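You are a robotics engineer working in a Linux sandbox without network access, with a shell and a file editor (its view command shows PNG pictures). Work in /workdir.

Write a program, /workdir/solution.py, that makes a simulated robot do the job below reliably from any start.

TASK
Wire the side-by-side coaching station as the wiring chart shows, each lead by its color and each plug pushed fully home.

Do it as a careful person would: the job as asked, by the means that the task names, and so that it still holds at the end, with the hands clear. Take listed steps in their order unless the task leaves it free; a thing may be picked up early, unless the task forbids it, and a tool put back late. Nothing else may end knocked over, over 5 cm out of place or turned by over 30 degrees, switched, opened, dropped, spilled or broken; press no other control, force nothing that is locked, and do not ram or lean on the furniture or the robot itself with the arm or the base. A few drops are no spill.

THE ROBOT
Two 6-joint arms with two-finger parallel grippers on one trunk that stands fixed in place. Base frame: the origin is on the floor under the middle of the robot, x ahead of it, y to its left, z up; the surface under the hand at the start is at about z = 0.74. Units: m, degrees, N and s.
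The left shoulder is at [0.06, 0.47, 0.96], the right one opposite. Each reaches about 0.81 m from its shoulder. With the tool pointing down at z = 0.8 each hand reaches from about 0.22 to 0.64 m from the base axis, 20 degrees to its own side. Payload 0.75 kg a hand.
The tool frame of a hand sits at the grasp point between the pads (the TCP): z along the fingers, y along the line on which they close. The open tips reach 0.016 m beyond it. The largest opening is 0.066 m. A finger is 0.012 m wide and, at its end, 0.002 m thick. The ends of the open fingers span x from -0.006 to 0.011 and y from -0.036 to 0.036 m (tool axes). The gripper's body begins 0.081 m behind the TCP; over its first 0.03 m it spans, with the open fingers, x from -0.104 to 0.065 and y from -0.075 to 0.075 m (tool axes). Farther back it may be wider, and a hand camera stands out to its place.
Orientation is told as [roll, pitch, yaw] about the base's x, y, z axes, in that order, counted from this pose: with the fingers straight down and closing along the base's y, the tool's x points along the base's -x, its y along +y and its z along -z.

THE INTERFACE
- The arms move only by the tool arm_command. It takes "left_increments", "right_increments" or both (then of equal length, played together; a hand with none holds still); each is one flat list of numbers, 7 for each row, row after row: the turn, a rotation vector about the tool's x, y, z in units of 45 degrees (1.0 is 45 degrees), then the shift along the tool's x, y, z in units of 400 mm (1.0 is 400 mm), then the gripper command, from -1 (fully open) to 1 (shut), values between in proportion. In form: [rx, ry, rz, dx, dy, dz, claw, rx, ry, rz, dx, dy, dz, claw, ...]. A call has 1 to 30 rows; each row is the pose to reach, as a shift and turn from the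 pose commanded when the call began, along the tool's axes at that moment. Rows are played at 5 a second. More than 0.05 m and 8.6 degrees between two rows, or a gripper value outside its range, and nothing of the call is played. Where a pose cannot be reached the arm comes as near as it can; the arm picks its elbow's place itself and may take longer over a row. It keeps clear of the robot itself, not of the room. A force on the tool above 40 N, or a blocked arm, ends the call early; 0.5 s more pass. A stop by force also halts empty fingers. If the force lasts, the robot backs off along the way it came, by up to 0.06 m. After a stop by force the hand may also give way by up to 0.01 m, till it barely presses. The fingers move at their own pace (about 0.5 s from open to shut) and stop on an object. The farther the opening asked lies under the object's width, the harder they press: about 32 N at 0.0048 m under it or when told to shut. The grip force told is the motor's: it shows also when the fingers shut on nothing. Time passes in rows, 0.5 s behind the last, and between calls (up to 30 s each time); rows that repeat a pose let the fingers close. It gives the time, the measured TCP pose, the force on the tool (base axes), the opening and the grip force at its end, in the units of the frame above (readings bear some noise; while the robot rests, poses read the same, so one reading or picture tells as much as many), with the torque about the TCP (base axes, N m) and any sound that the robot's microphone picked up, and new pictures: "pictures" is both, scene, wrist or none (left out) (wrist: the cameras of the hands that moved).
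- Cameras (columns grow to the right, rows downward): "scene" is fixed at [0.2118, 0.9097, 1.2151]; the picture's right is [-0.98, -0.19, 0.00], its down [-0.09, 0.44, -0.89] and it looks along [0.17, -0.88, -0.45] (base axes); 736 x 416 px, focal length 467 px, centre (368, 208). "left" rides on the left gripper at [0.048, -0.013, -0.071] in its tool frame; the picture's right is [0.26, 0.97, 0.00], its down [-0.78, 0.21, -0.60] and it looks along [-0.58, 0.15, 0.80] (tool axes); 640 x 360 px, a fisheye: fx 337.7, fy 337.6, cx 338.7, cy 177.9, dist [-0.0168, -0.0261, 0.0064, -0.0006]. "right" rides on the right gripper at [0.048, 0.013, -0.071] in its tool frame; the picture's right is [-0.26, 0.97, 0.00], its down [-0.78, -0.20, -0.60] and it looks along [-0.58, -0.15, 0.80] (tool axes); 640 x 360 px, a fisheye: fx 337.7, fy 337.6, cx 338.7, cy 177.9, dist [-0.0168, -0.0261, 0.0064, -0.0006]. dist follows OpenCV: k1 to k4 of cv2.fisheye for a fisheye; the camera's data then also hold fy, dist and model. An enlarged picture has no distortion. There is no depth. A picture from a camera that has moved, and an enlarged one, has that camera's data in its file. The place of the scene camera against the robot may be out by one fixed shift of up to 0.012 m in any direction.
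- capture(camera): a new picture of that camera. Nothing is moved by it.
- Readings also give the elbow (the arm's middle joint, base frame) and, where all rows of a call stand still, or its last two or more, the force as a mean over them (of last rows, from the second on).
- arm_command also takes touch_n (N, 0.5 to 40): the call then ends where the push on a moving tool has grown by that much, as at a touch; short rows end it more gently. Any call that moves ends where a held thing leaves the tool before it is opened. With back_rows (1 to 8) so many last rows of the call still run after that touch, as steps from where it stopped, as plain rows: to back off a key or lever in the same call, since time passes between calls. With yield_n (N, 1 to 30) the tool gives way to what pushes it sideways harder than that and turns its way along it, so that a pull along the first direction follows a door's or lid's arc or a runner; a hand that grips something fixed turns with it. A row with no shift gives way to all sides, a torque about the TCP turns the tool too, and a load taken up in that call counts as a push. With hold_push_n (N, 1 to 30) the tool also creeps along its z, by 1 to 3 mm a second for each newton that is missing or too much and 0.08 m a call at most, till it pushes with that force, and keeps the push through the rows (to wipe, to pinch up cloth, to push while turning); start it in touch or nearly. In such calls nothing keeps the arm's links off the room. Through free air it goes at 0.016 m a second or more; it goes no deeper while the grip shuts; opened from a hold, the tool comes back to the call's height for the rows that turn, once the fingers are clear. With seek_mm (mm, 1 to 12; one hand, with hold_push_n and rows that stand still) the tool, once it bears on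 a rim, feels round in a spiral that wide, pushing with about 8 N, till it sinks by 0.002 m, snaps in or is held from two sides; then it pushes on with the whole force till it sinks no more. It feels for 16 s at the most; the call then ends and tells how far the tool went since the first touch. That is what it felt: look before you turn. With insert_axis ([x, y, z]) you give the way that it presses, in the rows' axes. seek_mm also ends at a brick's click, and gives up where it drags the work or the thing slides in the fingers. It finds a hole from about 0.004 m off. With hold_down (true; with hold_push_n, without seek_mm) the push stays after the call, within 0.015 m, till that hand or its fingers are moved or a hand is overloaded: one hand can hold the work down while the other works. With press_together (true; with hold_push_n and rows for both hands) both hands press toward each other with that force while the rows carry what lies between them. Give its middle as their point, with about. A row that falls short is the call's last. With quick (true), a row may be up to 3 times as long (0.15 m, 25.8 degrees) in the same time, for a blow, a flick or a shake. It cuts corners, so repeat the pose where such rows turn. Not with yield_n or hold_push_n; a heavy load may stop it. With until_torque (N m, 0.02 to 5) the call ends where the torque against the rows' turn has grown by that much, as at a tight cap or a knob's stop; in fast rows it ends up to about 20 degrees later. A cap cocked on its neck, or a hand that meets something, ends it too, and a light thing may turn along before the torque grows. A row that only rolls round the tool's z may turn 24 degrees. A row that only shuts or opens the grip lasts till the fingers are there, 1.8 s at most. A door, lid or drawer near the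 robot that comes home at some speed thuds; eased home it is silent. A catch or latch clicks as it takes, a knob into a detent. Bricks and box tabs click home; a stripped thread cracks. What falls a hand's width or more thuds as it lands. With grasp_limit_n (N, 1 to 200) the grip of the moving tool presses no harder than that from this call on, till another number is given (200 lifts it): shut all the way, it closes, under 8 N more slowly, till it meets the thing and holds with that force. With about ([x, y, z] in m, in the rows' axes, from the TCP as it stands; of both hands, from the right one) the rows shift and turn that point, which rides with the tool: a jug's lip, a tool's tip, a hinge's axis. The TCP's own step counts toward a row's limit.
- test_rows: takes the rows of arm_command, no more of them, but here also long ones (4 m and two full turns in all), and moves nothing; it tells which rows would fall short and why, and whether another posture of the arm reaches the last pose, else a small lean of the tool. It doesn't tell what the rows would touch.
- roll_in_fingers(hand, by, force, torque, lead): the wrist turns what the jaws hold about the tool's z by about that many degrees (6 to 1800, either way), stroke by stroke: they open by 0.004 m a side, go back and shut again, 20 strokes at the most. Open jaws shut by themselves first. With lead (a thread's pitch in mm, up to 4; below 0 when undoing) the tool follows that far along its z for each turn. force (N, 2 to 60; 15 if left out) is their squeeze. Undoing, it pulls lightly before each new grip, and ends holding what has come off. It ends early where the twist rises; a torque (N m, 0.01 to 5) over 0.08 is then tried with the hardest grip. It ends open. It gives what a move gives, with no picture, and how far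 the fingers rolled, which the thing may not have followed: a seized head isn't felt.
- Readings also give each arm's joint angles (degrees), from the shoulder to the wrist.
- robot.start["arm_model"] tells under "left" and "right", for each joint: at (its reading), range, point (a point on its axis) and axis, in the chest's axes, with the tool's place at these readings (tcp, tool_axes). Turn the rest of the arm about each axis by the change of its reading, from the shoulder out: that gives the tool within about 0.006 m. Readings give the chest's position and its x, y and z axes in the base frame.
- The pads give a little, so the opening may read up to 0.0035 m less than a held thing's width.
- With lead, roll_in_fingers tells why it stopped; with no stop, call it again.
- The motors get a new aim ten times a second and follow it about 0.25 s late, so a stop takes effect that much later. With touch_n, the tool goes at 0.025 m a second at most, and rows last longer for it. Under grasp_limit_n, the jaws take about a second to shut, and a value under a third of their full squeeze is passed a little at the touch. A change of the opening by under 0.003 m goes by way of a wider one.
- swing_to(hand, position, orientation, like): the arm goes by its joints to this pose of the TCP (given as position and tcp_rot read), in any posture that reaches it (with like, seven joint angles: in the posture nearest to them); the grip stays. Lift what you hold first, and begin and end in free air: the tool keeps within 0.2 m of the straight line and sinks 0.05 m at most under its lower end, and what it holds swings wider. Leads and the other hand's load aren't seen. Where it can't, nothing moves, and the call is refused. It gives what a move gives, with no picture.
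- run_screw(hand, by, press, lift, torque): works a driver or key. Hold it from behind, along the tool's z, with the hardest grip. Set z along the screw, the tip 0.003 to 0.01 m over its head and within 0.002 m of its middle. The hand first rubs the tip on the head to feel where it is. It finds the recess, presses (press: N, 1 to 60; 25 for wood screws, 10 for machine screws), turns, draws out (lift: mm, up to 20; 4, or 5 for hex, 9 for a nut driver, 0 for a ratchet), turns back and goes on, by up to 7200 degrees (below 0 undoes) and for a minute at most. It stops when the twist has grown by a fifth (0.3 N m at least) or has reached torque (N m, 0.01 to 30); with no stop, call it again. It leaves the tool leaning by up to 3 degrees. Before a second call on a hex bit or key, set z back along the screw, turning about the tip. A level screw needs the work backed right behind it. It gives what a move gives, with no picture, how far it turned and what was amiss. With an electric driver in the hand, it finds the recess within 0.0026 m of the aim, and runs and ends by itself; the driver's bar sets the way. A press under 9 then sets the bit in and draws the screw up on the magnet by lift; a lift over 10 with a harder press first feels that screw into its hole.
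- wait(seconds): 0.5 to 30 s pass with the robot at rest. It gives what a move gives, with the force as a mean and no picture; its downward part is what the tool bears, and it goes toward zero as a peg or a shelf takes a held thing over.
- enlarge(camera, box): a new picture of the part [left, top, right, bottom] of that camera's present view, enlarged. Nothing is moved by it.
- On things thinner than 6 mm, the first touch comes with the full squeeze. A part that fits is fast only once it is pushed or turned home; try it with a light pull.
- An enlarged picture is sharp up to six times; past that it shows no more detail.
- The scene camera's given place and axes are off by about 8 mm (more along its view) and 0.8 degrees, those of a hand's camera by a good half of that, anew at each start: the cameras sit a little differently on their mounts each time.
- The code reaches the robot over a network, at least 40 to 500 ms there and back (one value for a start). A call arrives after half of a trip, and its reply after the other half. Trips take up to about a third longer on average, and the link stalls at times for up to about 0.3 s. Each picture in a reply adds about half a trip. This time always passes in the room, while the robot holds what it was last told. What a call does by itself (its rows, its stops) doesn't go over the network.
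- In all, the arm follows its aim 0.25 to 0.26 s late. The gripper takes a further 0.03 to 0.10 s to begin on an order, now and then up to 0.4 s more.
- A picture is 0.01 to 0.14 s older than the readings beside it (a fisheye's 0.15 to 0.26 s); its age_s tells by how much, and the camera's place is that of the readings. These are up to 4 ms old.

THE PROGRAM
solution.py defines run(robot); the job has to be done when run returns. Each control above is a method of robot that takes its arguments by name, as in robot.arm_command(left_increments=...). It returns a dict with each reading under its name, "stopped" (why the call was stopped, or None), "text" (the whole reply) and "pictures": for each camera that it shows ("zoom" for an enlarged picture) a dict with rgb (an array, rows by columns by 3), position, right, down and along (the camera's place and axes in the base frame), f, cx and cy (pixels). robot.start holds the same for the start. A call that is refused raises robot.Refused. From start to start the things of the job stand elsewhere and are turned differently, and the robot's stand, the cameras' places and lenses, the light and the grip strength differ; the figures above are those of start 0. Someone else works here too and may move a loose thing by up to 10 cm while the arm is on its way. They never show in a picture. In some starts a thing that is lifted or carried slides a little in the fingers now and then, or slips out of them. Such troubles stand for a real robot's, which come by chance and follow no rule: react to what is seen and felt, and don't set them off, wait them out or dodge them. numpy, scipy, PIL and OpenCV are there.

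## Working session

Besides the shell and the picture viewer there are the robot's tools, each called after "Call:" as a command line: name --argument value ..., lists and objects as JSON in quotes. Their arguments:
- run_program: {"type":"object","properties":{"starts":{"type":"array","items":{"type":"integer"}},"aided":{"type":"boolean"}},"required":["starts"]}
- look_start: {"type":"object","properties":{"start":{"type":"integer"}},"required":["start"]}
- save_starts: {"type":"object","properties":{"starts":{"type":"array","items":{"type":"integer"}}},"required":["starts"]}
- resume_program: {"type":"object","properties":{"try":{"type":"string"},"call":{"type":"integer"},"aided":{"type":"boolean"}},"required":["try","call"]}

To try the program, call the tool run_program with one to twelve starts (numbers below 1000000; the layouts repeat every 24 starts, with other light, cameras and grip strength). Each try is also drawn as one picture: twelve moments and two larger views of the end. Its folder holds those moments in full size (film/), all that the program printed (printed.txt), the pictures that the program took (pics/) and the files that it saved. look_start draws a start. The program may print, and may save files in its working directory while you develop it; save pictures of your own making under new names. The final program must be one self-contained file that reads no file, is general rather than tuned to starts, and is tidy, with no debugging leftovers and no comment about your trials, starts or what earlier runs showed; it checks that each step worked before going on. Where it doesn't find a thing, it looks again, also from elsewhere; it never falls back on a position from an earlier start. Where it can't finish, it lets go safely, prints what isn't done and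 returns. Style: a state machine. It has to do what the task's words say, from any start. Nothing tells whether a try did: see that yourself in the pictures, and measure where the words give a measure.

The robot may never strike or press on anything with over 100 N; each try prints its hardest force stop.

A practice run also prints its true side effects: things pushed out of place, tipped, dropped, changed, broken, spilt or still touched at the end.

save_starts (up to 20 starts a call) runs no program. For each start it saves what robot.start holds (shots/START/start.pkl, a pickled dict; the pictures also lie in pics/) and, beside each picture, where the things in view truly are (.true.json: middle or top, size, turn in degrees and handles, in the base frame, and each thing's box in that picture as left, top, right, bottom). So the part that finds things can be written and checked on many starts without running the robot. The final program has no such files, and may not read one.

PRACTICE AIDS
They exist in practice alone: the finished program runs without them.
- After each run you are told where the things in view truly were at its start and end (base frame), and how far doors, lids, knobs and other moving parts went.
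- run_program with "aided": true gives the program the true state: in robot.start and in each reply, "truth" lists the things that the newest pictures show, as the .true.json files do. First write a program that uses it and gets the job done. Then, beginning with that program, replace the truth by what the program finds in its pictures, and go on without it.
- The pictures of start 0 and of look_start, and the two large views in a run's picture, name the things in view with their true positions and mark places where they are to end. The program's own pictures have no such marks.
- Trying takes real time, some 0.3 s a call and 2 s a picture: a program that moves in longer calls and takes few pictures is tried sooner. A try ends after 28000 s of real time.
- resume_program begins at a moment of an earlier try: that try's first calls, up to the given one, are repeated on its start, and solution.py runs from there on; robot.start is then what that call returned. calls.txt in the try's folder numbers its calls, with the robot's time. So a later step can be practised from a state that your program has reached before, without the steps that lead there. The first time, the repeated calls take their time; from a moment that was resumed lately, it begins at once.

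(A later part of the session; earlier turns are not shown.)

```bash
cd /workdir; sed -n 520,1020p solution.py
```

```text
        return cv2.matchTemplate(image * seen, weights, cv2.TM_CCORR)

    count = total(1, pattern ** 0) + 1e-3
    patch_mean, pattern_mean = total(patch, pattern ** 0) / count, total(1, pattern) / count
    patch_spread = total(patch ** 2, pattern ** 0) / count - patch_mean ** 2
    pattern_spread = total(1, pattern ** 2) / count - pattern_mean ** 2
    shared = total(patch, pattern) / count - patch_mean * pattern_mean
    return shared / np.sqrt(abs(patch_spread * pattern_spread) + 1e-7) * ramp(count / pattern.size, 0.3, 0.5)


def find_socket(view, socket, reach):
    """Where on the front face the view shows this socket, or None if it is not seen empty."""
    step = 0.2
    pattern = socket_pattern(socket, step)
    cells = np.array(pattern.shape[::-1]) // 2 + int(reach / step) + 2
    y, z = np.meshgrid(*(np.arange(-n, n + 1) * step for n in cells))
    uv = view.project(socket.centre + y[..., None] * Y + z[..., None] * Z)
    seen = np.float32(sample(view.hidden, uv, 255) == 0)
    score, (dy, dz) = peak_of(correlation(sample(view.image, uv).min(axis=2), seen, pattern))
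    return socket.centre + step * (dy * Y + dz * Z) if score > 0.8 else None


def socket_clues(view, reach):
    clues = [np.zeros((0, 8))]
    for socket in SOCKETS:
        place = find_socket(view, socket, reach) if view.shows(socket.centre + grid((0,), (-3, 3), (-3, 3))).any() else None
        if place is not None:
            planes = view.planes(view.project([place, place]), np.eye(2))
            clues.append(np.c_[[socket.centre] * 2, planes, (40, 40)])
    return np.vstack(clues)


def locate_view(view, focus, sigma):
    """Corrects the view's pose, which is off by a step of about `sigma` at `focus`, against the devices.

    Returns the covariance of that step, or None if the devices were not found.
    """
    guess, frame, doubt = view.pose, Pose(p=focus), sigma[3:].max() + 150 * sigma[:3].max()
    if doubt > 3:
        found = Match(view, [part.at(frame.inv) for part in DEVICES], frame, (3, 9), 12).search(sigma, 3000)[0]
        view.pose = frame @ found.inv @ guess
    for reach in (5, 3.5, 2, 1.2, 0.8) if doubt > 1.5 else (2, 1.2, 0.8):
        edges, sockets = view.edge_clues(DEVICES, 3, reach), socket_clues(view, 1.5 * reach)
        prior = view.pose @ guess.inv @ frame
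        found, covariance = solve_pose(np.vstack([edges, sockets]), frame, prior, 2 * sigma, reach / 5)
        view.pose = frame @ found.inv @ view.pose
    matched = np.sum((edges[:, 7] > 0.3) & (abs(misfit(edges)) < 0.5))
    if matched + 3 * np.sum(abs(misfit(sockets)) < 0.5) > max(0.35 * len(edges), 14):
        return covariance
    view.pose = guess
    return None


def find_station(picture):
    """The station's rough pose in the base frame, from a picture of the scene camera."""
    view = View(picture, camera_pose(picture))
    pose = Match(view, DEVICES, Pose(p=(520, 0, TABLE_HEIGHT)), (6, 20), 20).search(spread((0.3, 0.3, 7), (60, 60, 3)), 6000)[0]
    pose = Match(view, DEVICES, pose, (4, 10), 12).search(spread((0.5, 0.5, 2), (12, 20, 5)), 2000)[0]
    return Pose(turn(pose.heading * Z), np.r_[pose.p[:2], TABLE_HEIGHT])


# ---------------------------------------------------------------- reading the chart

# The chart's frame: y to the left and z up its face. It draws the devices as blocks, with a wire under each used socket.
CHART_BLOCKS = [Part(colour, grid((0,), sides, (-60, 61))) for colour, sides in (
    ("green", (169, 210)), ("yellow", (119, 159)), ("black", (21, 111)), ("black", (-71, 13)), ("red", (-131, -79)))]
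CHART_WIRES = np.array([(0, y, -68) for y in (189, 140, 96, 76, 55, 35, -11, -47, -94, -116, -153, -173, -194)], float)
INKS = {"green": (0.3, 0.65, 0.4), "yellow": (1, 0.85, 0.25), "red": (0.85, 0.3, 0.25), "blue": (0.25, 0.45, 0.85),
        "black": (0.2, 0.2, 0.2), "white": (0.95, 0.95, 0.95)}
BEHIND_DEVICES = Pose(turn(30 * DEG * Y), (262, 0, 177))


def find_chart(view, guess, sigma):
    """The chart's pose, or None if the view does not show it."""
    pose = Match(view, CHART_BLOCKS, guess, (4, 9), 14).search(sigma, 6000)[0]
    pose = Match(view, CHART_BLOCKS, pose, (2, 4), 7).search(spread(3, (15, 5, 6)), 2000)[0]
    pose, _, found = fit_pose([view], CHART_BLOCKS, pose, pose, spread(4, 20), (4, 3, 2, 1.5), 4)
    return pose if found > 0.5 else None


def wire_colour(view, chart, place):
    """The colour of the wire drawn at this place, or None where the paper is blank."""
    def across(offsets):
        points = place + grid((0,), offsets, range(-2, 3))
        return sample(view.image, view.project(chart(points))).reshape(-1, 5, 3).mean(axis=1)

    offsets, paper = np.arange(-7, 7.5, 0.5), np.percentile(across(range(-14, 15)), 85, axis=0)
    inked = offsets[(across(offsets) / paper).min(axis=1) < 0.85]
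    if len(inked) < 2:
        return None
    ink = across((inked[0] + inked[-1]) / 2 + np.array([-0.5, 0, 0.5])).mean(axis=0) / paper
    return min(INKS, key=lambda colour: np.linalg.norm(ink - INKS[colour]))


def read_wiring(view, chart):
    """The colour for each wired socket, or None unless every wire has two ends at sockets that its plugs fit."""
    colours = [wire_colour(view, chart, place) for place in CHART_WIRES]
    wiring = {socket: colour for socket, colour in zip(SOCKETS, colours) if colour}
    sound = all(colours.count(colour) == 2 and SHAPES[colour].fits(socket) for socket, colour in wiring.items())
    return wiring if sound and set(wiring.values()) == set(SHAPES) and view.shows(chart(CHART_WIRES)).all() else None


# ---------------------------------------------------------------- finding the plugs

@dataclass(eq=False)
class Plug:
    colour: str
    pose: Pose
    score: float = 1.0
    shape: Shape = None
    under: frozenset = frozenset()  # the colours of the leads that lie over it
    over: frozenset = frozenset()  # the colours of the leads that pass under its cable

    def __post_init__(self):
        self.shape = self.shape or SHAPES[self.colour]

    @property
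    def parts(self):
        return self.shape.parts(self.colour)

    @property
    def middle(self):
        return self.pose(-BODY_LENGTH / 2 * X)

    @property
    def pitch(self):
        return -np.arcsin(self.pose.R[2, 0])

    @property
    def reversed(self):
        return replace(self, pose=self.pose @ Pose(turn(np.pi * Z), -BODY_LENGTH * X))

    @property
    def roll(self):
        """How far it is rolled from lying flat, either face up."""
        return 0.0 if self.shape.round else wrap(2 * np.arctan2(*self.pose.R[2, 1:])) / 2

    @property
    def points(self):
        return self.pose(np.vstack([part.points for part in self.parts]))

    @property
    def across(self):
        return self.span(self.footprint.R[:, 1])

    @property
    def footprint(self):
        """The upright frame on the table under the plug."""
        return Pose(turn(self.pose.heading * Z), self.pose.p * (1, 1, 0))

    def span(self, direction):
        return np.ptp(self.parts[0].points @ (direction @ self.pose.R))

    def placed(self, R, middle):
        return replace(self, pose=Pose(R, middle + R[:, 0] * BODY_LENGTH / 2))

    def is_at(self, other, within):
        return self.colour == other.colour and np.linalg.norm(self.middle - other.middle) < within


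class PlugMatch(Match):
    """A match that also counts the edges between a plug's faces, and gives more for explaining a longer outline."""

    def __init__(self, view, plug, frame, depths=(0.8, 2), spacing=2):
        parts = [part.at(plug.pose) for part in plug.parts]
        super().__init__(view, [part.at(frame.inv) for part in parts], frame, depths, spacing)
        places, first, second = np.moveaxis(plug.shape.creases[::spacing // 2] @ plug.pose.R.T, 1, 0)
        places = places + plug.pose.p
        toward = unit(view.pose.p - places)
        seen = np.minimum(np.sum(first * toward, axis=1), np.sum(second * toward, axis=1)) > 0.2
        along = unit(view.project(places + np.cross(first, second)) - view.project(places))
        self.creases, self.crease_ways = frame.inv(places[seen]), -doubled(*along[seen].T)
        self.full_marks = len(self.rim) + len(self.creases) / 2 + 100 / spacing

    def contrast(self, colour, inner, outer):
        return np.clip(sample(self.view.tone(colour), inner) - sample(self.view.tone(colour), outer), 0, 0.7)

    def marks(self, pixels):
        return super().marks(pixels) + np.sum(sample(self.view.soft_edges, pixels(self.creases)) * self.crease_ways, axis=(1, 2))


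def fitted(view, plug, sigma, tries=200, shrinks=(0.5, 0.3), leash=0.0, axes=None):
    """The plug where it fits the view best, a step of about `sigma` away along its own axes or along these."""
    frame = Pose(plug.pose.R if axes is None else axes, plug.middle)
    pose, score = PlugMatch(view, plug, frame).search(sigma, tries, shrinks, leash)
    return replace(plug, pose=pose @ frame.inv @ plug.pose, score=score)


def thick_spots(view, colour):
    """Places on the table where something of that colour is about as thick as a plug."""
    mask = np.uint8((view.likeness(colour) > 0.5) & (view.hidden | view.built == 0))
    mask = cv2.morphologyEx(mask, cv2.MORPH_CLOSE, np.ones((3, 3)))
    depth = cv2.GaussianBlur(cv2.distanceTransform(mask, cv2.DIST_L2, 5), (0, 0), 1.0)
    rows, columns = np.nonzero((depth == ndimage.maximum_filter(depth, 9)) & (depth > 2))
    places, spots = view.on_level(np.c_[columns, rows] + 0.5, 6.0), []
    radii = (depth[rows, columns] + 0.5) / view.pixels_per_mm(places)
    for i in np.argsort(abs(radii - 7)):
        apart = all(np.linalg.norm(places[i] - spot) > 12 for spot in spots)
        if 3.4 < radii[i] < 15 and apart and -310 < places[i, 0] < 110 and view.shows_well(places[i]):
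            spots.append(places[i])
    return spots[:10]


def judged(view, plug):
    """The plug, marked down for gaps or other colours in its body, for its own colour ahead and for no cable behind."""
    unseen = view.hidden | view.built
    behind = unseen | view.cover([plug.parts[0].at(plug.pose)], 0.5)

    def share(points, mask, otherwise, colour=plug.colour):
        uv = view.project(plug.pose(points))
        seen = sample(mask, uv, 255) == 0
        return np.max((np.sum(sample(view.likeness(colour), uv) * seen, axis=-1) + otherwise) / (seen.sum(axis=-1) + 1))

    def fan(start, lengths, pitches, swing):
        bends = turn(grid((0,), pitches, range(-swing, swing + 1, 5)) * DEG)
        return start * X + np.outer(lengths, X) @ np.swapaxes(bends, 1, 2)

    inside = grid(range(-23, -2, 2), (-3, 0, 3), (-2, 2))
    body = share(inside, unseen, 0.8)
    foreign = max(share(inside, unseen, 0, colour) for colour in {"green", "red", "blue"} - {plug.colour})
    ahead = share(fan(0, range(12 if plug.colour == "white" else 7, 26, 2), (0,), 5), behind, 0)
    tail = share(fan(-BODY_LENGTH - BOOT_LENGTH, range(-15, -2), (-25, 0, 25), 45), behind, 0.8)
    gaps = 0.1 * (1 - body) - 0.08 if plug.colour in ("black", "white") else 0.4 * (1 - body)
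    return replace(plug, score=plug.score - gaps - 0.5 * ramp(foreign, 0.3, 0.7) - 0.25 * ahead - 0.2 * (1 - tail))


def slid(view, plug):
    """The plug, shifted and turned a little on the table to where it fits the view best."""
    return fitted(view, plug, spread((0, 0, 4), (2.5, 1.2, 0)), 160, (0.5, 0.3, 0.15), axes=plug.footprint.R)


def clearest(plugs):
    return sorted(plugs, key=lambda plug: -plug.score)


def laid(view, plug, heading, pitch, roll):
    """The plug turned so and resting on the table, at the same place in the view."""
    plug = plug.placed(turn(heading * Z) @ turn(pitch * Y) @ turn(roll * X), plug.middle)
    return plug.placed(plug.pose.R, view.on_level(view.project([plug.middle]), plug.middle[2] - plug.points[:, 2].min())[0])


def plug_at(view, colour, spot):
    """The plug that, lying flat or on its side at about this spot, fits the view best."""
    plug, guesses = Plug(colour, Pose()).placed(np.eye(3), spot), []
    rolls = (0, np.pi / 2) if plug.shape is USB else (0,)
    for heading, roll in product(np.arange(0, 360, 20) * DEG, rolls):
        guess = laid(view, plug, heading, 0, roll)
        frame = Pose(guess.footprint.R, guess.middle)
        pose, score = PlugMatch(view, guess, frame, (2,), 4).search(spread((0, 0, 6), (5, 2, 0)), 100, (0.4,))
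        guesses.append(Plug(colour, pose @ frame.inv @ guess.pose, score))
    plugs = clearest(slid(view, guess) for guess in clearest(guesses)[:2 * len(rolls) + 1])
    return clearest(judged(view, plug) for plug in plugs + [slid(view, plugs[0].reversed)])[0]


def lying_plug(view, plug):
    """The plug as a close view shows it: flat on the table, or else tilted and rolled as its cable holds it."""
    rolls = (0,) if plug.shape.round else (0, 45, 90, 135)
    guesses = [slid(view, laid(view, plug, plug.pose.heading, pitch * DEG, roll * DEG))
               for pitch, roll in product((0, 14, 28, -14, -28), rolls)]
    flat = fitted(view, slid(view, guesses[0]), spread((0, 0, 1), (0.5, 0.3, 0)))
    sigma = spread((0 if plug.shape.round else 10, 4, 2), (1.5, 0.6, 1.5))
    free = clearest(fitted(view, fitted(view, guess, sigma), 0.4 * sigma) for guess in clearest(guesses)[:4])[0]
    alike = abs(free.pitch) < 5 * DEG and abs(free.roll) < 15 * DEG and free.middle[2] < flat.middle[2] + 4
    return flat if alike or flat.score > free.score - 0.04 else free


def find_plugs(view, colour):
    """The plugs of that colour that lie on the table in this view, the clearest first."""
    plugs = []
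    for plug in clearest(plug_at(view, colour, spot) for spot in thick_spots(view, colour)):
        whole = view.shows(plug.pose(np.outer((-BODY_LENGTH - BOOT_LENGTH, -BODY_LENGTH / 2, 6), X))).all()
        if whole and plug.score > 0.39 and not any(plug.is_at(other, 12) for other in plugs):
            plugs.append(replace(plug, under=leads_over(view, plug), over=leads_under(view, plug)))
    return plugs


def leads_over(view, plug):
    """The colours of the other leads that lie over the plug's body."""
    uv = view.project(plug.footprint(grid(range(-28, -1), (-3, 0, 3), (plug.middle[2] + 3,))))
    own = sample(view.likeness(plug.colour), uv)
    return frozenset(colour for colour in SHAPES if np.sum(sample(view.likeness(colour), uv) > own + 0.7) > 4)


def leads_under(view, plug):
    """The colours of the other leads that cross under the plug or its cable, and would hook it if they were drawn away."""
    path = np.vstack([plug.footprint(grid(range(-11, -35, -5), (0,), (2,))), follow_cord(view, plug)[:16]])
    path = ndimage.zoom(path, (5, 1), order=1)
    across = np.cross(unit(np.gradient(path, axis=0)), Z)
    half = np.interp(np.arange(len(path)), (16, 26), (plug.across / 2 + 1, 2))[:, None]

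    def passes_under(colour):
        left, right, middle = (sample(view.likeness(colour) * (view.hidden | view.built == 0), view.project(path + offset)) > 0.7
                               for offset in (across * (half + 3), -across * (half + 3), 2 * Z))
        return np.any(left & ndimage.maximum_filter1d(right, 19) & ~ndimage.maximum_filter1d(middle, 21))

    return frozenset(colour for colour in SHAPES if colour != plug.colour and passes_under(colour))


def crossed_by_cable(view, plug):
    """Whether another lead lies across the front half of the plug."""
    places = grid(range(-10, plug.shape.tip[0] + 1), (0,), (plug.span(Z) / 2,))[:, None, None]
    wings = grid(range(-10, 11, 2), (plug.across / 2 + 4,), (0,))[:, None] * np.linspace(-1, 1, 7)[:, None]
    uv = view.project(Pose(plug.footprint.R, plug.pose.p)(places + wings))
    return any(sample(view.likeness(colour), uv).min(axis=2).max() > 0.6 for colour in SHAPES if colour != plug.colour)


def refit(view, plug, sigma):
    """The plug fitted closely to the view, given that it is off by a step of about `sigma`."""
    return fitted(view, plug, sigma, 1000, (0.4, 0.3, 0.2, 0.12, 0.07), 0.02)


def sharpened(view, plug, sigma):
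    """The plug with its outline drawn onto the very edges."""
    frame = Pose(plug.pose.R, plug.middle)
    within = frame.inv @ plug.pose
    return replace(plug, pose=fit_pose([view], [part.at(within) for part in plug.parts], frame, frame, sigma, (1.0, 0.6), 1)[0] @ within)


def held_plug(view, plug, margin):
    """The plug as the view shows it in the fingers: about as believed, unless another way fits better by this margin."""
    kept, guesses = refit(view, plug, spread((0, 2, 1), (1.5, 0.4, 0.8))), []
    nearer = plug.pose.R @ unit(plug.pose.inv(view.pose.p) * (1, 0, 1))
    for pitch, depth in product((0, 14, 28, -14, -28, -45, -62), (0, -4, 4)):
        guess = plug.placed(plug.pose.R @ turn(pitch * DEG * Y), plug.middle + depth * nearer)
        guesses.append(fitted(view, guess, spread((0, 0, 1), (4, 0.4, 2)), 160))
    sigma = spread((0, 4, 1), (1.5, 0.3, 1.5))
    slipped = clearest(fitted(view, fitted(view, guess, sigma), 0.4 * sigma) for guess in clearest(guesses)[:3])[0]
    return sharpened(view, slipped if slipped.score > kept.score + margin else kept, spread((0.1, 2, 1.5), (2, 0.4, 0.7)))


def seated_plug(view, socket, colour):
    """The plug as the view shows it in this socket, straight or standing out aslant; its score is low if there is none."""
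    sigma = spread((0.1, 1.5, 1), (5, 0.6, 0.6))
    plug = sharpened(view, refit(view, Plug(colour, Pose(p=socket.centre - 2 * X)), sigma), sigma)
    if plug.score < 0.35:
        guesses = [Plug(colour, Pose(R, socket.centre - 6 * R[:, 0])) for R in turn(grid((0,), (-10, 0), (-10, 0, 10)) * DEG)]
        plug = clearest([plug] + [fitted(view, guess, spread((0, 3, 4), (3, 1, 1)), 300, (0.5, 0.3, 0.15)) for guess in guesses])[0]
    return plug


def trail(view, colour, place, heading):
    """Places 5 mm apart along a cable from this place on, taken to lie on the table, as far as the view shows it."""
    path, blind = [place], 0
    bends, likeness = np.radians(np.arange(-40, 41, 4)), view.likeness(colour) * (view.hidden == 0)
    while len(path) < CORD_LENGTH / 5 and blind < 6:
        ways = turn(np.outer(heading + bends, Z))
        lines = path[-1] + grid(range(2, 13), (-5, 0, 5), (0,)) @ np.swapaxes(ways, 1, 2)
        right, middle, left = np.moveaxis(sample(likeness, view.project(lines)).reshape(len(bends), -1, 3), 2, 0)
        scores = np.mean(middle - 0.7 * np.minimum(left, right) - 0.15 * (left + right), axis=1) - 0.2 * abs(bends)
        blind = 0 if scores.max() > 0.25 else blind + 1
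        heading += bends[scores.argmax()]
        path.append(path[-1] + 5 * ways[scores.argmax(), :, 0])
    return np.array(path[:len(path) - blind])


def follow_cord(view, plug):
    """The trail of a plug's cable."""
    boot, place = view.on_level(view.project(plug.pose(np.outer((-BODY_LENGTH, -BODY_LENGTH - BOOT_LENGTH), X))), 2.0)
    return trail(view, plug.colour, place, np.arctan2(*(place - boot)[1::-1]))


def cord_from_edge(view, colour):
    """The trail of a cable of that colour that comes in from the table's near edge, or None."""
    line = grid((TABLE_EDGE + 10,), range(-620, 620), (2,))
    across = sample(view.likeness(colour), view.project(line)) * view.shows_well(line)
    ridge = ndimage.gaussian_filter(across, 1.5) - ndimage.gaussian_filter(across, 6)
    starts = line[(ridge > 0.2) & (ridge == ndimage.maximum_filter(ridge, 15))]
    paths = [trail(view, colour, start, heading * DEG)[:24] for start, heading in product(starts, (-45, 0, 45))]
    return max((path for path in paths if len(path) > 7 and path[7, 0] > path[0, 0] + 5), key=len, default=None)


def cord_pieces(path, colour):
    """The straight pieces of a cable, heading toward the path's start, with their distances from it."""
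    for i in range(3, len(path) - 3):
        chord = path[i - 3] - path[i + 3]
        if np.linalg.norm(chord) > 28.5:
            pose = Pose(turn(np.arctan2(chord[1], chord[0]) * Z), path[i] + unit(chord) * BODY_LENGTH / 2)
            yield 5.0 * i, Plug(colour, pose, shape=CORD)


# ---------------------------------------------------------------- the arms

TOOL_DOWN = np.diag([-1.0, 1.0, -1.0])
LINK_WEIGHTS = (0.0, 7.8, 2.9, 3.9, 2.5, 6.9)


def tool_axes(heading, lean, roll=0.0):
    """The hand from above, its camera behind, the fingertips leaning ahead along `heading`."""
    return turn(heading * Z) @ turn(roll * X) @ turn(-lean * Y) @ TOOL_DOWN


def camera_pose(picture):
    axes = np.array([picture["right"], picture["down"], picture["along"]]).T
    return Pose(turn(rotvec(axes)), 1000 * np.array(picture["position"]))


class Linkage:
    """The six moving joints of an arm, in the base frame."""

    def __init__(self, model, chest):
        self.used = np.flatnonzero(np.linalg.norm(model["axis"], axis=1) > 0.5)
        self.axes = unit(np.array(model["axis"])[self.used]) @ chest.R.T
        self.points = chest(1000 * np.array(model["point"])[self.used])
        self.rest = np.radians(model["at"])[self.used]
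        self.limits = np.radians(model["range"])[self.used]
        self.tool = chest @ Pose(turn(rotvec(np.array(model["tool_axes"]).T)), 1000 * np.array(model["tcp"]))

    def forward(self, q):
        """The tool's pose, the joints' points, and the tool's turn and shift per turn of each joint."""
        link, axes, points = Pose(), [], []
        for axis, point, R in zip(self.axes, self.points, turn(self.axes * (q - self.rest)[:, None])):
            axes.append(link.R @ axis)
            points.append(link(point))
            link = link @ Pose(R, point - R @ point)
        tool, points = link @ self.tool, np.array(points)
        return tool, points, np.c_[axes, np.cross(axes, tool.p - points)].T

    def inverse(self, pose, q):
        """The joint angles near q that give the pose, and by how many mm they miss it."""
        lever = np.array([200, 200, 200, 1, 1, 1])
        for _ in range(25):
            tool, _, jacobian = self.forward(q)
            miss = lever * np.r_[rotvec(pose.R @ tool.R.T), pose.p - tool.p]
            if np.linalg.norm(miss) < 0.005:
                break
            slopes = lever[:, None] * jacobian
            step = np.linalg.solve(slopes.T @ slopes + 25 * np.eye(6), slopes.T @ miss)
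            q = q + step / max(1, abs(step).max() / 0.5)
        return q, np.linalg.norm(miss)

    def weight_torques(self, q):
        """The torque (N m) that the arm's own weight puts on each joint."""
        tool, points, jacobian = self.forward(q)
        middles = np.array([points[0], (points[1] + 2 * points[2]) / 3, (2 * points[2] + points[4]) / 3,
                            (points[2] + 3 * points[4]) / 4, tool((0, 0, -140)), tool((-20, 0, -95))])
        weights = np.triu(np.broadcast_to(LINK_WEIGHTS, (6, 6)))
        levers = (weights @ middles - weights.sum(axis=1)[:, None] * points) / 1000
        return np.sum(np.cross(levers, -Z) * jacobian[:3].T, axis=1)


def twists(axes, points, focus):
    """The turn, and the shift at `focus`, per turn about each of these axes."""
    return np.c_[axes, np.cross(axes, focus - points)].T


class Calibration:
    """Where the tool truly is in the station's frame, learnt from views of the devices.

    The unknowns come in sixes: a step of the base, the joints' zeros, their sag per N m, a step of the tool.
    """
    DOUBTS = np.r_[spread((0.08, 0.08, 2), (15, 15, 3)), np.radians([0.01, 0.7, 0.7, 2, 2.3, 3]),
                   np.radians([0.01, 0.04, 0.15, 0.3, 0.5, 1]), spread(0.35, 0.7)]
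    USUAL_SAG = np.radians([0, 0, 0.13, 0.8, 0.5, 0])
    SCATTER = spread(0.12, 0.5)

    def __init__(self, linkage, base, mount):
        self.linkage, self.first_base, self.mount = linkage, base, mount
        self.values, self.covariance, self.sightings = np.zeros(24), np.diag(self.DOUBTS ** 2), []

    @property
    def base(self):
        return Pose().moved(self.values[:6]) @ self.first_base

    def bend(self, q):
        return self.values[6:12] + (self.USUAL_SAG + self.values[12:18]) * self.linkage.weight_torques(q)

    def tool(self, q):
        return self.base @ self.linkage.forward(q + self.bend(q))[0].moved(self.values[18:])

    def joints(self, tool, near):
        """The joint readings, near these, at which the tool has this pose, and by how many mm they miss."""
        q, miss = self.linkage.inverse(self.base.inv @ tool @ Pose().moved(self.values[18:]).inv, near)
        return q - self.bend(q - self.bend(q)), miss

    def slopes(self, q, focus):
        """The tool's turn, and shift at `focus`, per change of each unknown."""
        tool, points, jacobian = self.linkage.forward(q + self.values[6:12])
        tool, joints = self.base @ tool, twists(jacobian[:3].T @ self.base.R.T, self.base(points), focus)
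        return np.hstack([twists(np.eye(3), 0, focus), np.eye(6)[:, 3:], joints, joints * self.linkage.weight_torques(q),
                          twists(tool.R.T, tool.p, focus), np.eye(6)[:, 3:] @ tool.R])

    def doubt(self, q, focus):
        slopes = self.slopes(q, focus)
        return np.sqrt(np.diag(slopes @ self.covariance @ slopes.T) + self.SCATTER ** 2)

    def learn(self, q, camera, focus, covariance):
        trust = np.linalg.inv(4 * covariance + np.diag(self.SCATTER ** 2))
        self.sightings.append((q, camera, Pose(p=focus), trust))
        self.solve()

    def solve(self):
        for tolerance in (1e6, 1e3, 30, 30) if len(self.sightings) < 8 else (30,):
            normal, pull = np.diag(self.DOUBTS ** -2), -self.values / self.DOUBTS ** 2
            for q, camera, frame, trust in self.sightings:
                miss, slopes = frame.step_to(camera @ (self.tool(q) @ self.mount).inv @ frame), self.slopes(q, frame.p)
                weighted = slopes.T @ trust / (1 + miss @ trust @ miss / tolerance)
                normal, pull = normal + weighted @ slopes, pull + weighted @ miss
            self.covariance = np.linalg.inv(normal)
            self.values = self.values + self.covariance @ pull
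```

```bash
cd /workdir; sed -n 1020,1400p solution.py
```

```text
OPEN = 66.0
JOINT_LAG = np.radians([0.15, 0.5, 0.42, 0.1, 0.2, 0.15])  # how far a joint comes to rest behind its command
LAG_PER_TORQUE = np.radians([0, 0.085, 0, 0, 0, 0])
PLATE = np.array([(-500, -900, 0), (186, 900, 840)])  # the robot's own plate, in the base frame
MOVED = np.radians([0.15, 0.2, 0.25, 0.3, 0.3, 0.3])  # a joint that turned more than this has broken free
WOUND_UP = np.array([13, 7, 6])  # how far a push that runs to its end leaves the left arm's command from the tool


class Interrupted(Exception):
    """A move ended early or could not be made."""


@lru_cache(maxsize=None)
def hand_points(opening):
    """Points all over the hand, in the tool's axes."""
    pieces = HAND + [part.points for part in fingers(opening, FINGER, KNUCKLE, CARRIAGE)]
    share = np.linspace(0, 1, 7)[:, None, None, None]
    return np.unique(np.vstack([(share * p[:, None] + (1 - share) * p).reshape(-1, 3) for p in pieces]).round(1), axis=0)


def fisheye_pixels(picture, rays):
    intrinsics = np.array([[picture["f"], 0, picture["cx"]], [0, picture["fy"], picture["cy"]], [0, 0, 1]])
    flat = (rays[:, :2] / np.maximum(rays[:, 2:], 1e-3))[None]
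    return cv2.fisheye.distortPoints(flat, intrinsics, np.array(picture["dist"], float))[0]


class Arm:
    """One arm with its gripper and camera. Poses are the tool's true ones in the station's frame."""

    def __init__(self, robot, name, station):
        self.robot, self.name, self.side = robot, name, 1 if name == "left" else -1
        chest = Pose(turn(rotvec(np.array(robot.start["chest axes"]).T)), 1000 * np.array(robot.start["chest position"]))
        self.linkage = Linkage(robot.start["arm_model"][name], chest)
        self.lens = robot.start["pictures"][name]
        self.read(robot.start)
        self.aim, self.aim_doubt, self.opening = self.reading, 4.0, OPEN
        self.told_mount = self.reading.inv @ camera_pose(self.lens)
        self.calibration = Calibration(self.linkage, station.inv, self.told_mount)

    def read(self, reply):
        turned = Rotation.from_euler("xyz", reply[self.name + "_tcp_rot"], degrees=True).as_matrix()
        self.reading = Pose(turned @ TOOL_DOWN, 1000 * np.array(reply[self.name + "_position"]))
        told = np.radians(reply[self.name + "_joint angles"])[self.linkage.used]
        self.q = self.linkage.inverse(self.reading, told)[0]
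        self.gap = 1000 * reply[self.name + "_finger_gap"]
        self.force = np.array(reply[self.name + "_force"])
        self.reply = reply

    @property
    def pose(self):
        return self.calibration.tool(self.q)

    @property
    def thickness(self):
        """The width of what the fingers hold, allowing for the pads' give."""
        return self.gap + 1.2

    @property
    def mount(self):
        return self.calibration.mount

    def lag(self, q):
        return JOINT_LAG + LAG_PER_TORQUE * abs(self.linkage.weight_torques(q))

    def posture(self, pose):
        """The joint readings for a pose, with the elbow up and the wrist bent down, or None out of reach."""
        local = self.calibration.base.inv @ pose
        x, y, _ = local(-200 * Z) - self.linkage.points[1]
        waist = -self.side * np.arctan2(y, x)
        twist = waist + self.side * np.arctan2(-local.R[0, 1], local.R[1, 1])
        q, miss = self.calibration.joints(pose, np.array([waist, 0.4, 1.5, 0, 1.2, twist]))
        q = wrap(q)
        within = np.all((q > self.linkage.limits[:, 0]) & (q < self.linkage.limits[:, 1]))
        return q if miss < 1 and within and q[4] > 0 else None

    def strain(self, pose):
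        """How awkward the posture for a pose is: 0 at ease, infinite where it should not be taken."""
        hand = (self.calibration.base.inv @ pose)(hand_points(30))
        q = self.posture(pose) if np.linalg.norm(hand - np.clip(hand, *PLATE), axis=1).min() > 5 else None
        if q is None:
            return np.inf
        shoulder, (elbow, forearm, wrist, twist) = q[1] / DEG, abs(q[2:]) / DEG
        shares = np.array([ramp(shoulder, 61, 68.5), ramp(elbow, 60, 32), ramp(elbow, 135, 160), ramp(forearm, 30, 90),
                           ramp(wrist, 32, 11), ramp(wrist, 105, 120), ramp(twist, 155, 169)])
        return np.sum(shares ** 2) if shares.max() < 1 else np.inf

    def rows(self, aims):
        rows = [np.r_[self.aim.step_to(aim) / spread(45, 400), 1 - 2 * min(self.opening / OPEN, 1)] for aim in aims]
        return {self.name + "_increments": np.ravel(rows).tolist()}

    def can_reach(self, pose):
        """Asks the robot itself whether it gets from here to a pose nearby."""
        aim = self.linkage.forward(self.calibration.joints(pose, self.q)[0])[0]
        return "fall short" not in self.robot.test_rows(**self.rows([aim]))["text"]

    def play(self, aims, **options):
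        """Commands a row for each aim, a pose as the readings give it. Returns why it was stopped, if it was."""
        for first in range(0, len(aims), 30):
            batch = aims[first:first + 30]
            self.read(self.robot.arm_command(**self.rows(batch), **options))
            line, self.aim = [self.aim] + batch, batch[-1]
            if "on the row's line" in self.reply["text"]:
                passed = [a.moved(a.step_to(b) * k) for a, b in zip(line, batch) for k in np.linspace(0, 1, 20)]
                self.aim, self.aim_doubt = min(passed, key=lambda aim: np.linalg.norm(aim.p - self.reading.p)), 2.0
            elif "now the measured" in self.reply["text"] or np.any(abs(self.aim.step_to(self.reading)) > spread(12, 70)):
                self.aim, self.aim_doubt = self.reading, 4.0
            if self.reply["stopped"]:
                return self.reply["stopped"]
        return None

    def follow_aim(self, before):
        """After a free move, corrects the belief of where the command lies by how far each joint trails it."""
        command, moved, lag = self.linkage.inverse(self.aim, self.q)[0], self.q - before, self.lag(self.q)
        trail = command - self.q
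        usual = np.where(abs(moved) > MOVED, np.sign(moved) * lag, np.clip(trail, -1.2 * lag, 1.2 * lag))
        gain = 1.0 if abs(usual - trail).max() > 2 * DEG else self.aim_doubt / (self.aim_doubt + 1)
        self.aim, self.aim_doubt = self.linkage.forward(command + gain * (usual - trail))[0], gain + 0.6

    def way(self, start, end, pace):
        """The aims between two postures: the tool goes straight and turns as the joints would turn it."""
        first, last = self.linkage.forward(start)[0], self.linkage.forward(end)[0]
        count = 1
        while True:
            shares = np.arange(1, count + 1) / count
            aims = [Pose(self.linkage.forward(start + k * (end - start))[0].R, first.p + k * (last.p - first.p)) for k in shares]
            steps = np.array([a.step_to(b) for a, b in zip([first] + aims, aims)]) / spread(8.2, 47)
            excess = np.linalg.norm(steps.reshape(-1, 3), axis=1).max() / pace
            if excess <= 1:
                return aims
            count = int(count * excess) + 1

    def go(self, *poses, pace=1.0, rest=0, free=True):
        """Moves through poses, commanding each joint beyond its goal by the lag that it will keep."""
        goal, (command, beyond_reach) = self.q, self.linkage.inverse(self.aim, self.q)
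        back = self.aim.step_to(self.linkage.forward(command)[0])
        aims = [self.aim.moved(back / 2), self.aim.moved(back)] if beyond_reach > 1 else []
        for pose in poses:
            before, goal, start = goal, self.posture(pose), command
            if goal is None:
                raise Interrupted("out of reach")
            command = goal + self.lag(goal) * np.clip((goal - before) / (0.06 * DEG), -1, 1)
            aims += self.way(start, command, pace)
        stopped = self.play(aims + aims[-1:] * rest)
        if stopped:
            raise Interrupted(stopped)
        if free:
            self.follow_aim(before)

    def fly(self, pose, height=120, pace=1.0):
        """Moves to a pose by a way on which the whole hand keeps this high above the table."""
        def raised(low):
            return low.shifted(max(height - low(hand_points(OPEN))[:, 2].min(), 0) * Z)

        if np.all(abs(self.pose.step_to(pose)) < spread(12, 25)):
            return self.go(pose, pace=0.5, rest=1)
        ends = [raised(end) for end in (self.pose, pose) if raised(end).p[2] > end.p[2] + 5]
        return self.go(*[end for end in ends if self.posture(end) is not None], pose, pace=pace, rest=2)

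    def park(self):
        self.fly(self.calibration.base @ Pose(tool_axes(0, 0), (310, self.side * 470, TABLE_HEIGHT + 220)))

    def grip(self, opening):
        """Moves the fingers, and again if a stop halted them."""
        self.opening = opening
        if self.play([self.aim] * 2):
            self.play([self.aim.shifted(0.5 * Z)] * 2)

    def shift(self, *shifts):
        """Shifts the command through these offsets, as far as the arm can follow."""
        corners = np.vstack([np.zeros(3), *shifts]) @ self.calibration.base.R
        self.play([self.aim.shifted(offset) for a, b in zip(corners, corners[1:])
                   for offset in np.linspace(a, b, 2 + int(np.linalg.norm(b - a) / 18))[1:]])

    def push(self, force, seek):
        """Pushes toward the devices, feeling for a hole, and eases off again. Tells whether something snapped in."""
        stopped = self.play([self.aim] * 6, hold_push_n=force, seek_mm=seek, insert_axis=self.pose.R[0].tolist())
        snapped = "snap" in self.reply["text"].partition("heard:")[2].split("\n")[0]
        if not stopped:
            if "now the measured" not in self.reply["text"]:
                self.aim, self.aim_doubt = self.reading.shifted(WOUND_UP * (1, self.side, 1)), 4.0
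            self.play([self.reading])
        for _ in range(3):
            if self.force[0] < -8:
                self.shift(self.force[0] / 4 * X)
        return snapped

    def look(self, point, radius):
        """An enlarged view of what lies within `radius` of a point."""
        camera = self.pose @ self.mount
        corners = fisheye_pixels(self.lens, camera.inv(point) + radius * grid((-1, 1), (-1, 1), (0,)))
        size = np.array(self.lens["rgb"].shape[1::-1])
        box = np.r_[np.clip(corners.min(axis=0), 0, size - 60), np.clip(corners.max(axis=0), 60, size)]
        picture = self.robot.enlarge(camera=self.name, box=np.round(box).astype(int).tolist())["pictures"]["zoom"]
        view = View(picture, camera)
        view.hidden = view.cover([part.at(self.pose) for part in fingers(self.gap, FINGER, KNUCKLE)], 0.7)
        view.built = view.cover(DEVICES, 2.0)
        return view

    def look_at_held(self, point, radius):
        """A view of what the fingers hold, of which only the one on the camera's side hides anything."""
        view = self.look(point, radius)
        near = [part.at(self.pose) for part in fingers(self.gap, FINGER, KNUCKLE) if self.side * part.points[0, 1] < 0]
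        view.hidden, view.built = view.cover(near, 0.7), view.hidden
        return view

    def find_mount(self, views):
        """Finds the camera's true place on the hand from views of the open fingers, adding one with this background."""
        view = self.look(self.pose((0, 0, 5)), 62)
        view.pose, view.hidden, view.built = Pose(), 0 * view.hidden, view.hidden | view.built
        parts, sigma = [part.at(self.told_mount.inv) for part in fingers(self.gap, FINGER)], spread(0.4, (4, 4, 8))
        guesses = [Match(view, parts, Pose(p=depth * Z), (1, 3), 3).search(sigma, 2000)[0] for depth in (-7, 7)]
        view.maps.clear()
        views.append(view)
        fits = [fit_pose(views, parts, guess, Pose(), sigma, (2, 1, 0.5, 0.4), 2)
                for guess in guesses + [self.mount.inv @ self.told_mount]]
        pose, _, found = max(fits, key=lambda fit: fit[2])
        self.calibration.mount = self.told_mount @ pose.inv
        self.calibration.solve()
        return found > 0.7

    def learn_from(self, view, focus):
        """Corrects the view's pose against the devices, and the calibration with it. Tells whether it could."""
        doubt = self.calibration.doubt(self.q, focus)
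        covariance = locate_view(view, focus, doubt)
        if covariance is not None:
            self.calibration.learn(self.q, view.pose, focus, covariance)
            view.built = view.cover(DEVICES, 2.0)
        return covariance is not None

    def viewing(self, point, heading, dip, distance):
        """The tool's pose from which the camera sees a point just past the fingertips."""
        ray = unit(np.array([24.0, 0.0, 16.0]) - self.mount.p)
        R = tool_axes(0, np.arccos(-ray[0]) - dip)
        R = turn((heading - np.arctan2(*(R @ ray)[1::-1])) * Z) @ R
        return Pose(R, point - R @ (self.mount.p + distance * ray))


# ---------------------------------------------------------------- planning

LEANS = np.radians([22, 30, 16, 38, 46])
ROLLS = np.radians([0, -12, 12, -22, 22, -30, 30])
SLANT = np.radians([2.2, 0, 1.5])  # half of the roll and yaw that a socket's play allows a plug
GRIP_AT = -15.5  # the middle of the pads along a plug
JAW_ROOM, TIGHT_ROOM = 13.0, 7.0  # how much wider than a plug the fingers open, in the clear and among other things
SHADOW_OR_THING = 0.6  # how much a black patch on the table counts as clutter
AROUND_PLUG = grid(range(-33, 18, 3), range(-21, 22, 3), (0,))


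def shove(pose, goal):
    """How far a move to the goal drives a plug back along its stiff cable, whose loop then pushes other things."""
    return max((pose.p - goal) @ pose.R[:, 0], 0)


def grip_pose(lean, depth, along=GRIP_AT):
    """The tool in a plug's frame, with the fingertips `depth` past the plug's axis."""
    R = tool_axes(0, lean)
    tips = grid((-1.5, 8.5), (0,), (16,)) @ R.T
    middle = tips.mean(axis=0)
    on_axis = middle - R[:, 2] * (middle[2] - tips[:, 2].min() - depth) / R[2, 2]
    return Pose(R, along * X - on_axis)


def entry(arm, socket, tool):
    """The strain, and the plug's pose when home, if held by a tool at this pose in its frame.

    Where the socket is at the end of the arm's reach, the plug is slanted a little toward the shoulder.
    """
    options = []
    for share in (0, 1, 2):
        home = Pose(turn(-arm.side * share * SLANT), socket.centre)
        options.append((max(arm.strain(home.shifted(x * X) @ tool) for x in (3, -30)) + 0.4 * share, home))
    return min(options, key=lambda option: option[0])


def first_touch(arm, socket, shape):
    """Where a plug is to be, from home, as its tip meets the socket.

    That is a little toward the shoulder, since the soft arm pushes away from there; a flat plug looks lower than it is.
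    """
    to_shoulder = unit(arm.calibration.base(arm.linkage.points[1]) - socket.centre)
    return np.array([-shape.tip[0], to_shoulder[1] * (0.6 if shape.round else 1.1), 0.25 if shape.round else -0.6])


@lru_cache(maxsize=None)
def entry_strain(arm, socket, lean):
    return entry(arm, socket, grip_pose(lean, 6))[0]


@dataclass
class Grasp:
    """A way of taking a plug off the table."""
    arm: Arm
    plug: Plug
    lean: float
    roll: float
    backward: bool = False
    along: float = GRIP_AT
    room: float = JAW_ROOM
    covered: bool = False
    cost: float = np.inf

    @property
    def axis(self):
        """The plug's frame once the shut fingers have set it square to them."""
        return Pose(self.plug.footprint.R @ turn(self.plug.pitch * Y) @ turn(self.roll * X), self.plug.pose.p)

    @property
    def width(self):
        return self.plug.span(self.axis.R[:, 1])

    @property
    def squaring(self):
        """How far the fingers roll a flat plug as they shut."""
        return 0.0 if self.plug.shape.round else wrap(4 * (self.roll - self.plug.roll)) / 4

    def pose(self, room, height=0.0):
        """The tool this high above where its fingers, `room` wider than the plug, reach down round it."""
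        axis, about = self.axis, Pose(turn(np.pi * self.backward * Z), self.along * X)
        pose = axis @ about @ grip_pose(self.lean, 6, 0)
        lowest = min(pose(part.points)[:, 2].min() for part in fingers(self.width + room, FINGER))
        return pose.shifted(axis.R[:, 2] * max(-lowest, 0) / axis.R[2, 2] + height * Z)

    @property
    def hover(self):
        pose = self.pose(JAW_ROOM, 50)
        return pose.shifted(-30 * pose.R[:, 2] * (1, 1, 0))


@dataclass
class Tow:
    """A plug that is to be drawn by its cable: where it is or was lost from sight, and how far it is from the grip."""
    end: np.ndarray
    length: float
    least: float = 40.0  # how far it has to be drawn

    @property
    def at_edge(self):
        return self.end[0] < TABLE_EDGE + 33

    def landing(self, spot):
        """Where the plug comes to lie if the grip is taken to this spot, on the table or above it."""
        way, reach = (spot - self.end) * (1, 1, 0), np.sqrt(max(self.length ** 2 - spot[2] ** 2, 0))
        return self.end + unit(way) * max(np.linalg.norm(way) - reach, 0)


class Search:
    """The odds that a lead's missing plug lies at each place on the table."""
    PLACES = np.moveaxis(np.mgrid[-300:81:20, -580:621:20, 6:7][..., 0], 0, -1).astype(float)

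    def __init__(self, colour, hints, ends):
        x, y, _ = np.moveaxis(self.PLACES, -1, 0)
        self.colour, self.room = colour, np.where((x > -10) & (abs(y) < 410) | (x < -270), 0.03, 1)
        self.odds = self.room * (0.001 + 0.05 * self.near(np.mean(ends, axis=0), 250) + sum(self.near(hint, 50) for hint in hints))

    def near(self, point, reach):
        return np.exp(-0.5 * np.sum((self.PLACES - point) ** 2, axis=-1) / reach ** 2)

    @property
    def likeliest(self):
        return self.PLACES.reshape(-1, 3)[ndimage.gaussian_filter(self.odds, 2.5, mode="constant").argmax()]

    def take_in(self, view, plugs):
        """Lowers the odds where the view shows the table, and raises them where the lead leaves it and at unclear plugs."""
        uv = view.project(self.PLACES)
        lead = view.likeness(self.colour) * (view.hidden | cv2.dilate(view.built, np.ones((41, 41))) == 0)
        coloured = sample(cv2.dilate(lead, np.ones((25, 25))), uv) > 0.6
        clear = ndimage.minimum_filter(view.shows_well(self.PLACES), 3)
        leaving = np.minimum(8 * ndimage.gaussian_filter(np.float32(coloured & ~clear), 2), 1)
        self.odds *= (1 - 0.8 * self.near(self.likeliest, 60)) * np.where(clear, 0.03 + 0.15 * coloured, 0.7 + 4 * leaving)
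        self.odds += sum(self.odds.max() * self.room * self.near(plug.middle, 40) for plug in plugs if plug.score < 0.45)


class Table:
    """What is known to lie on the table and to sit in the sockets."""
    CORNER = np.array([-320.0, -640.0])
    CELLS = (440, 1280)

    def __init__(self):
        self.loose, self.seated = [], {}
        self.failed = []  # plugs as they lay when a try at taking them failed
```

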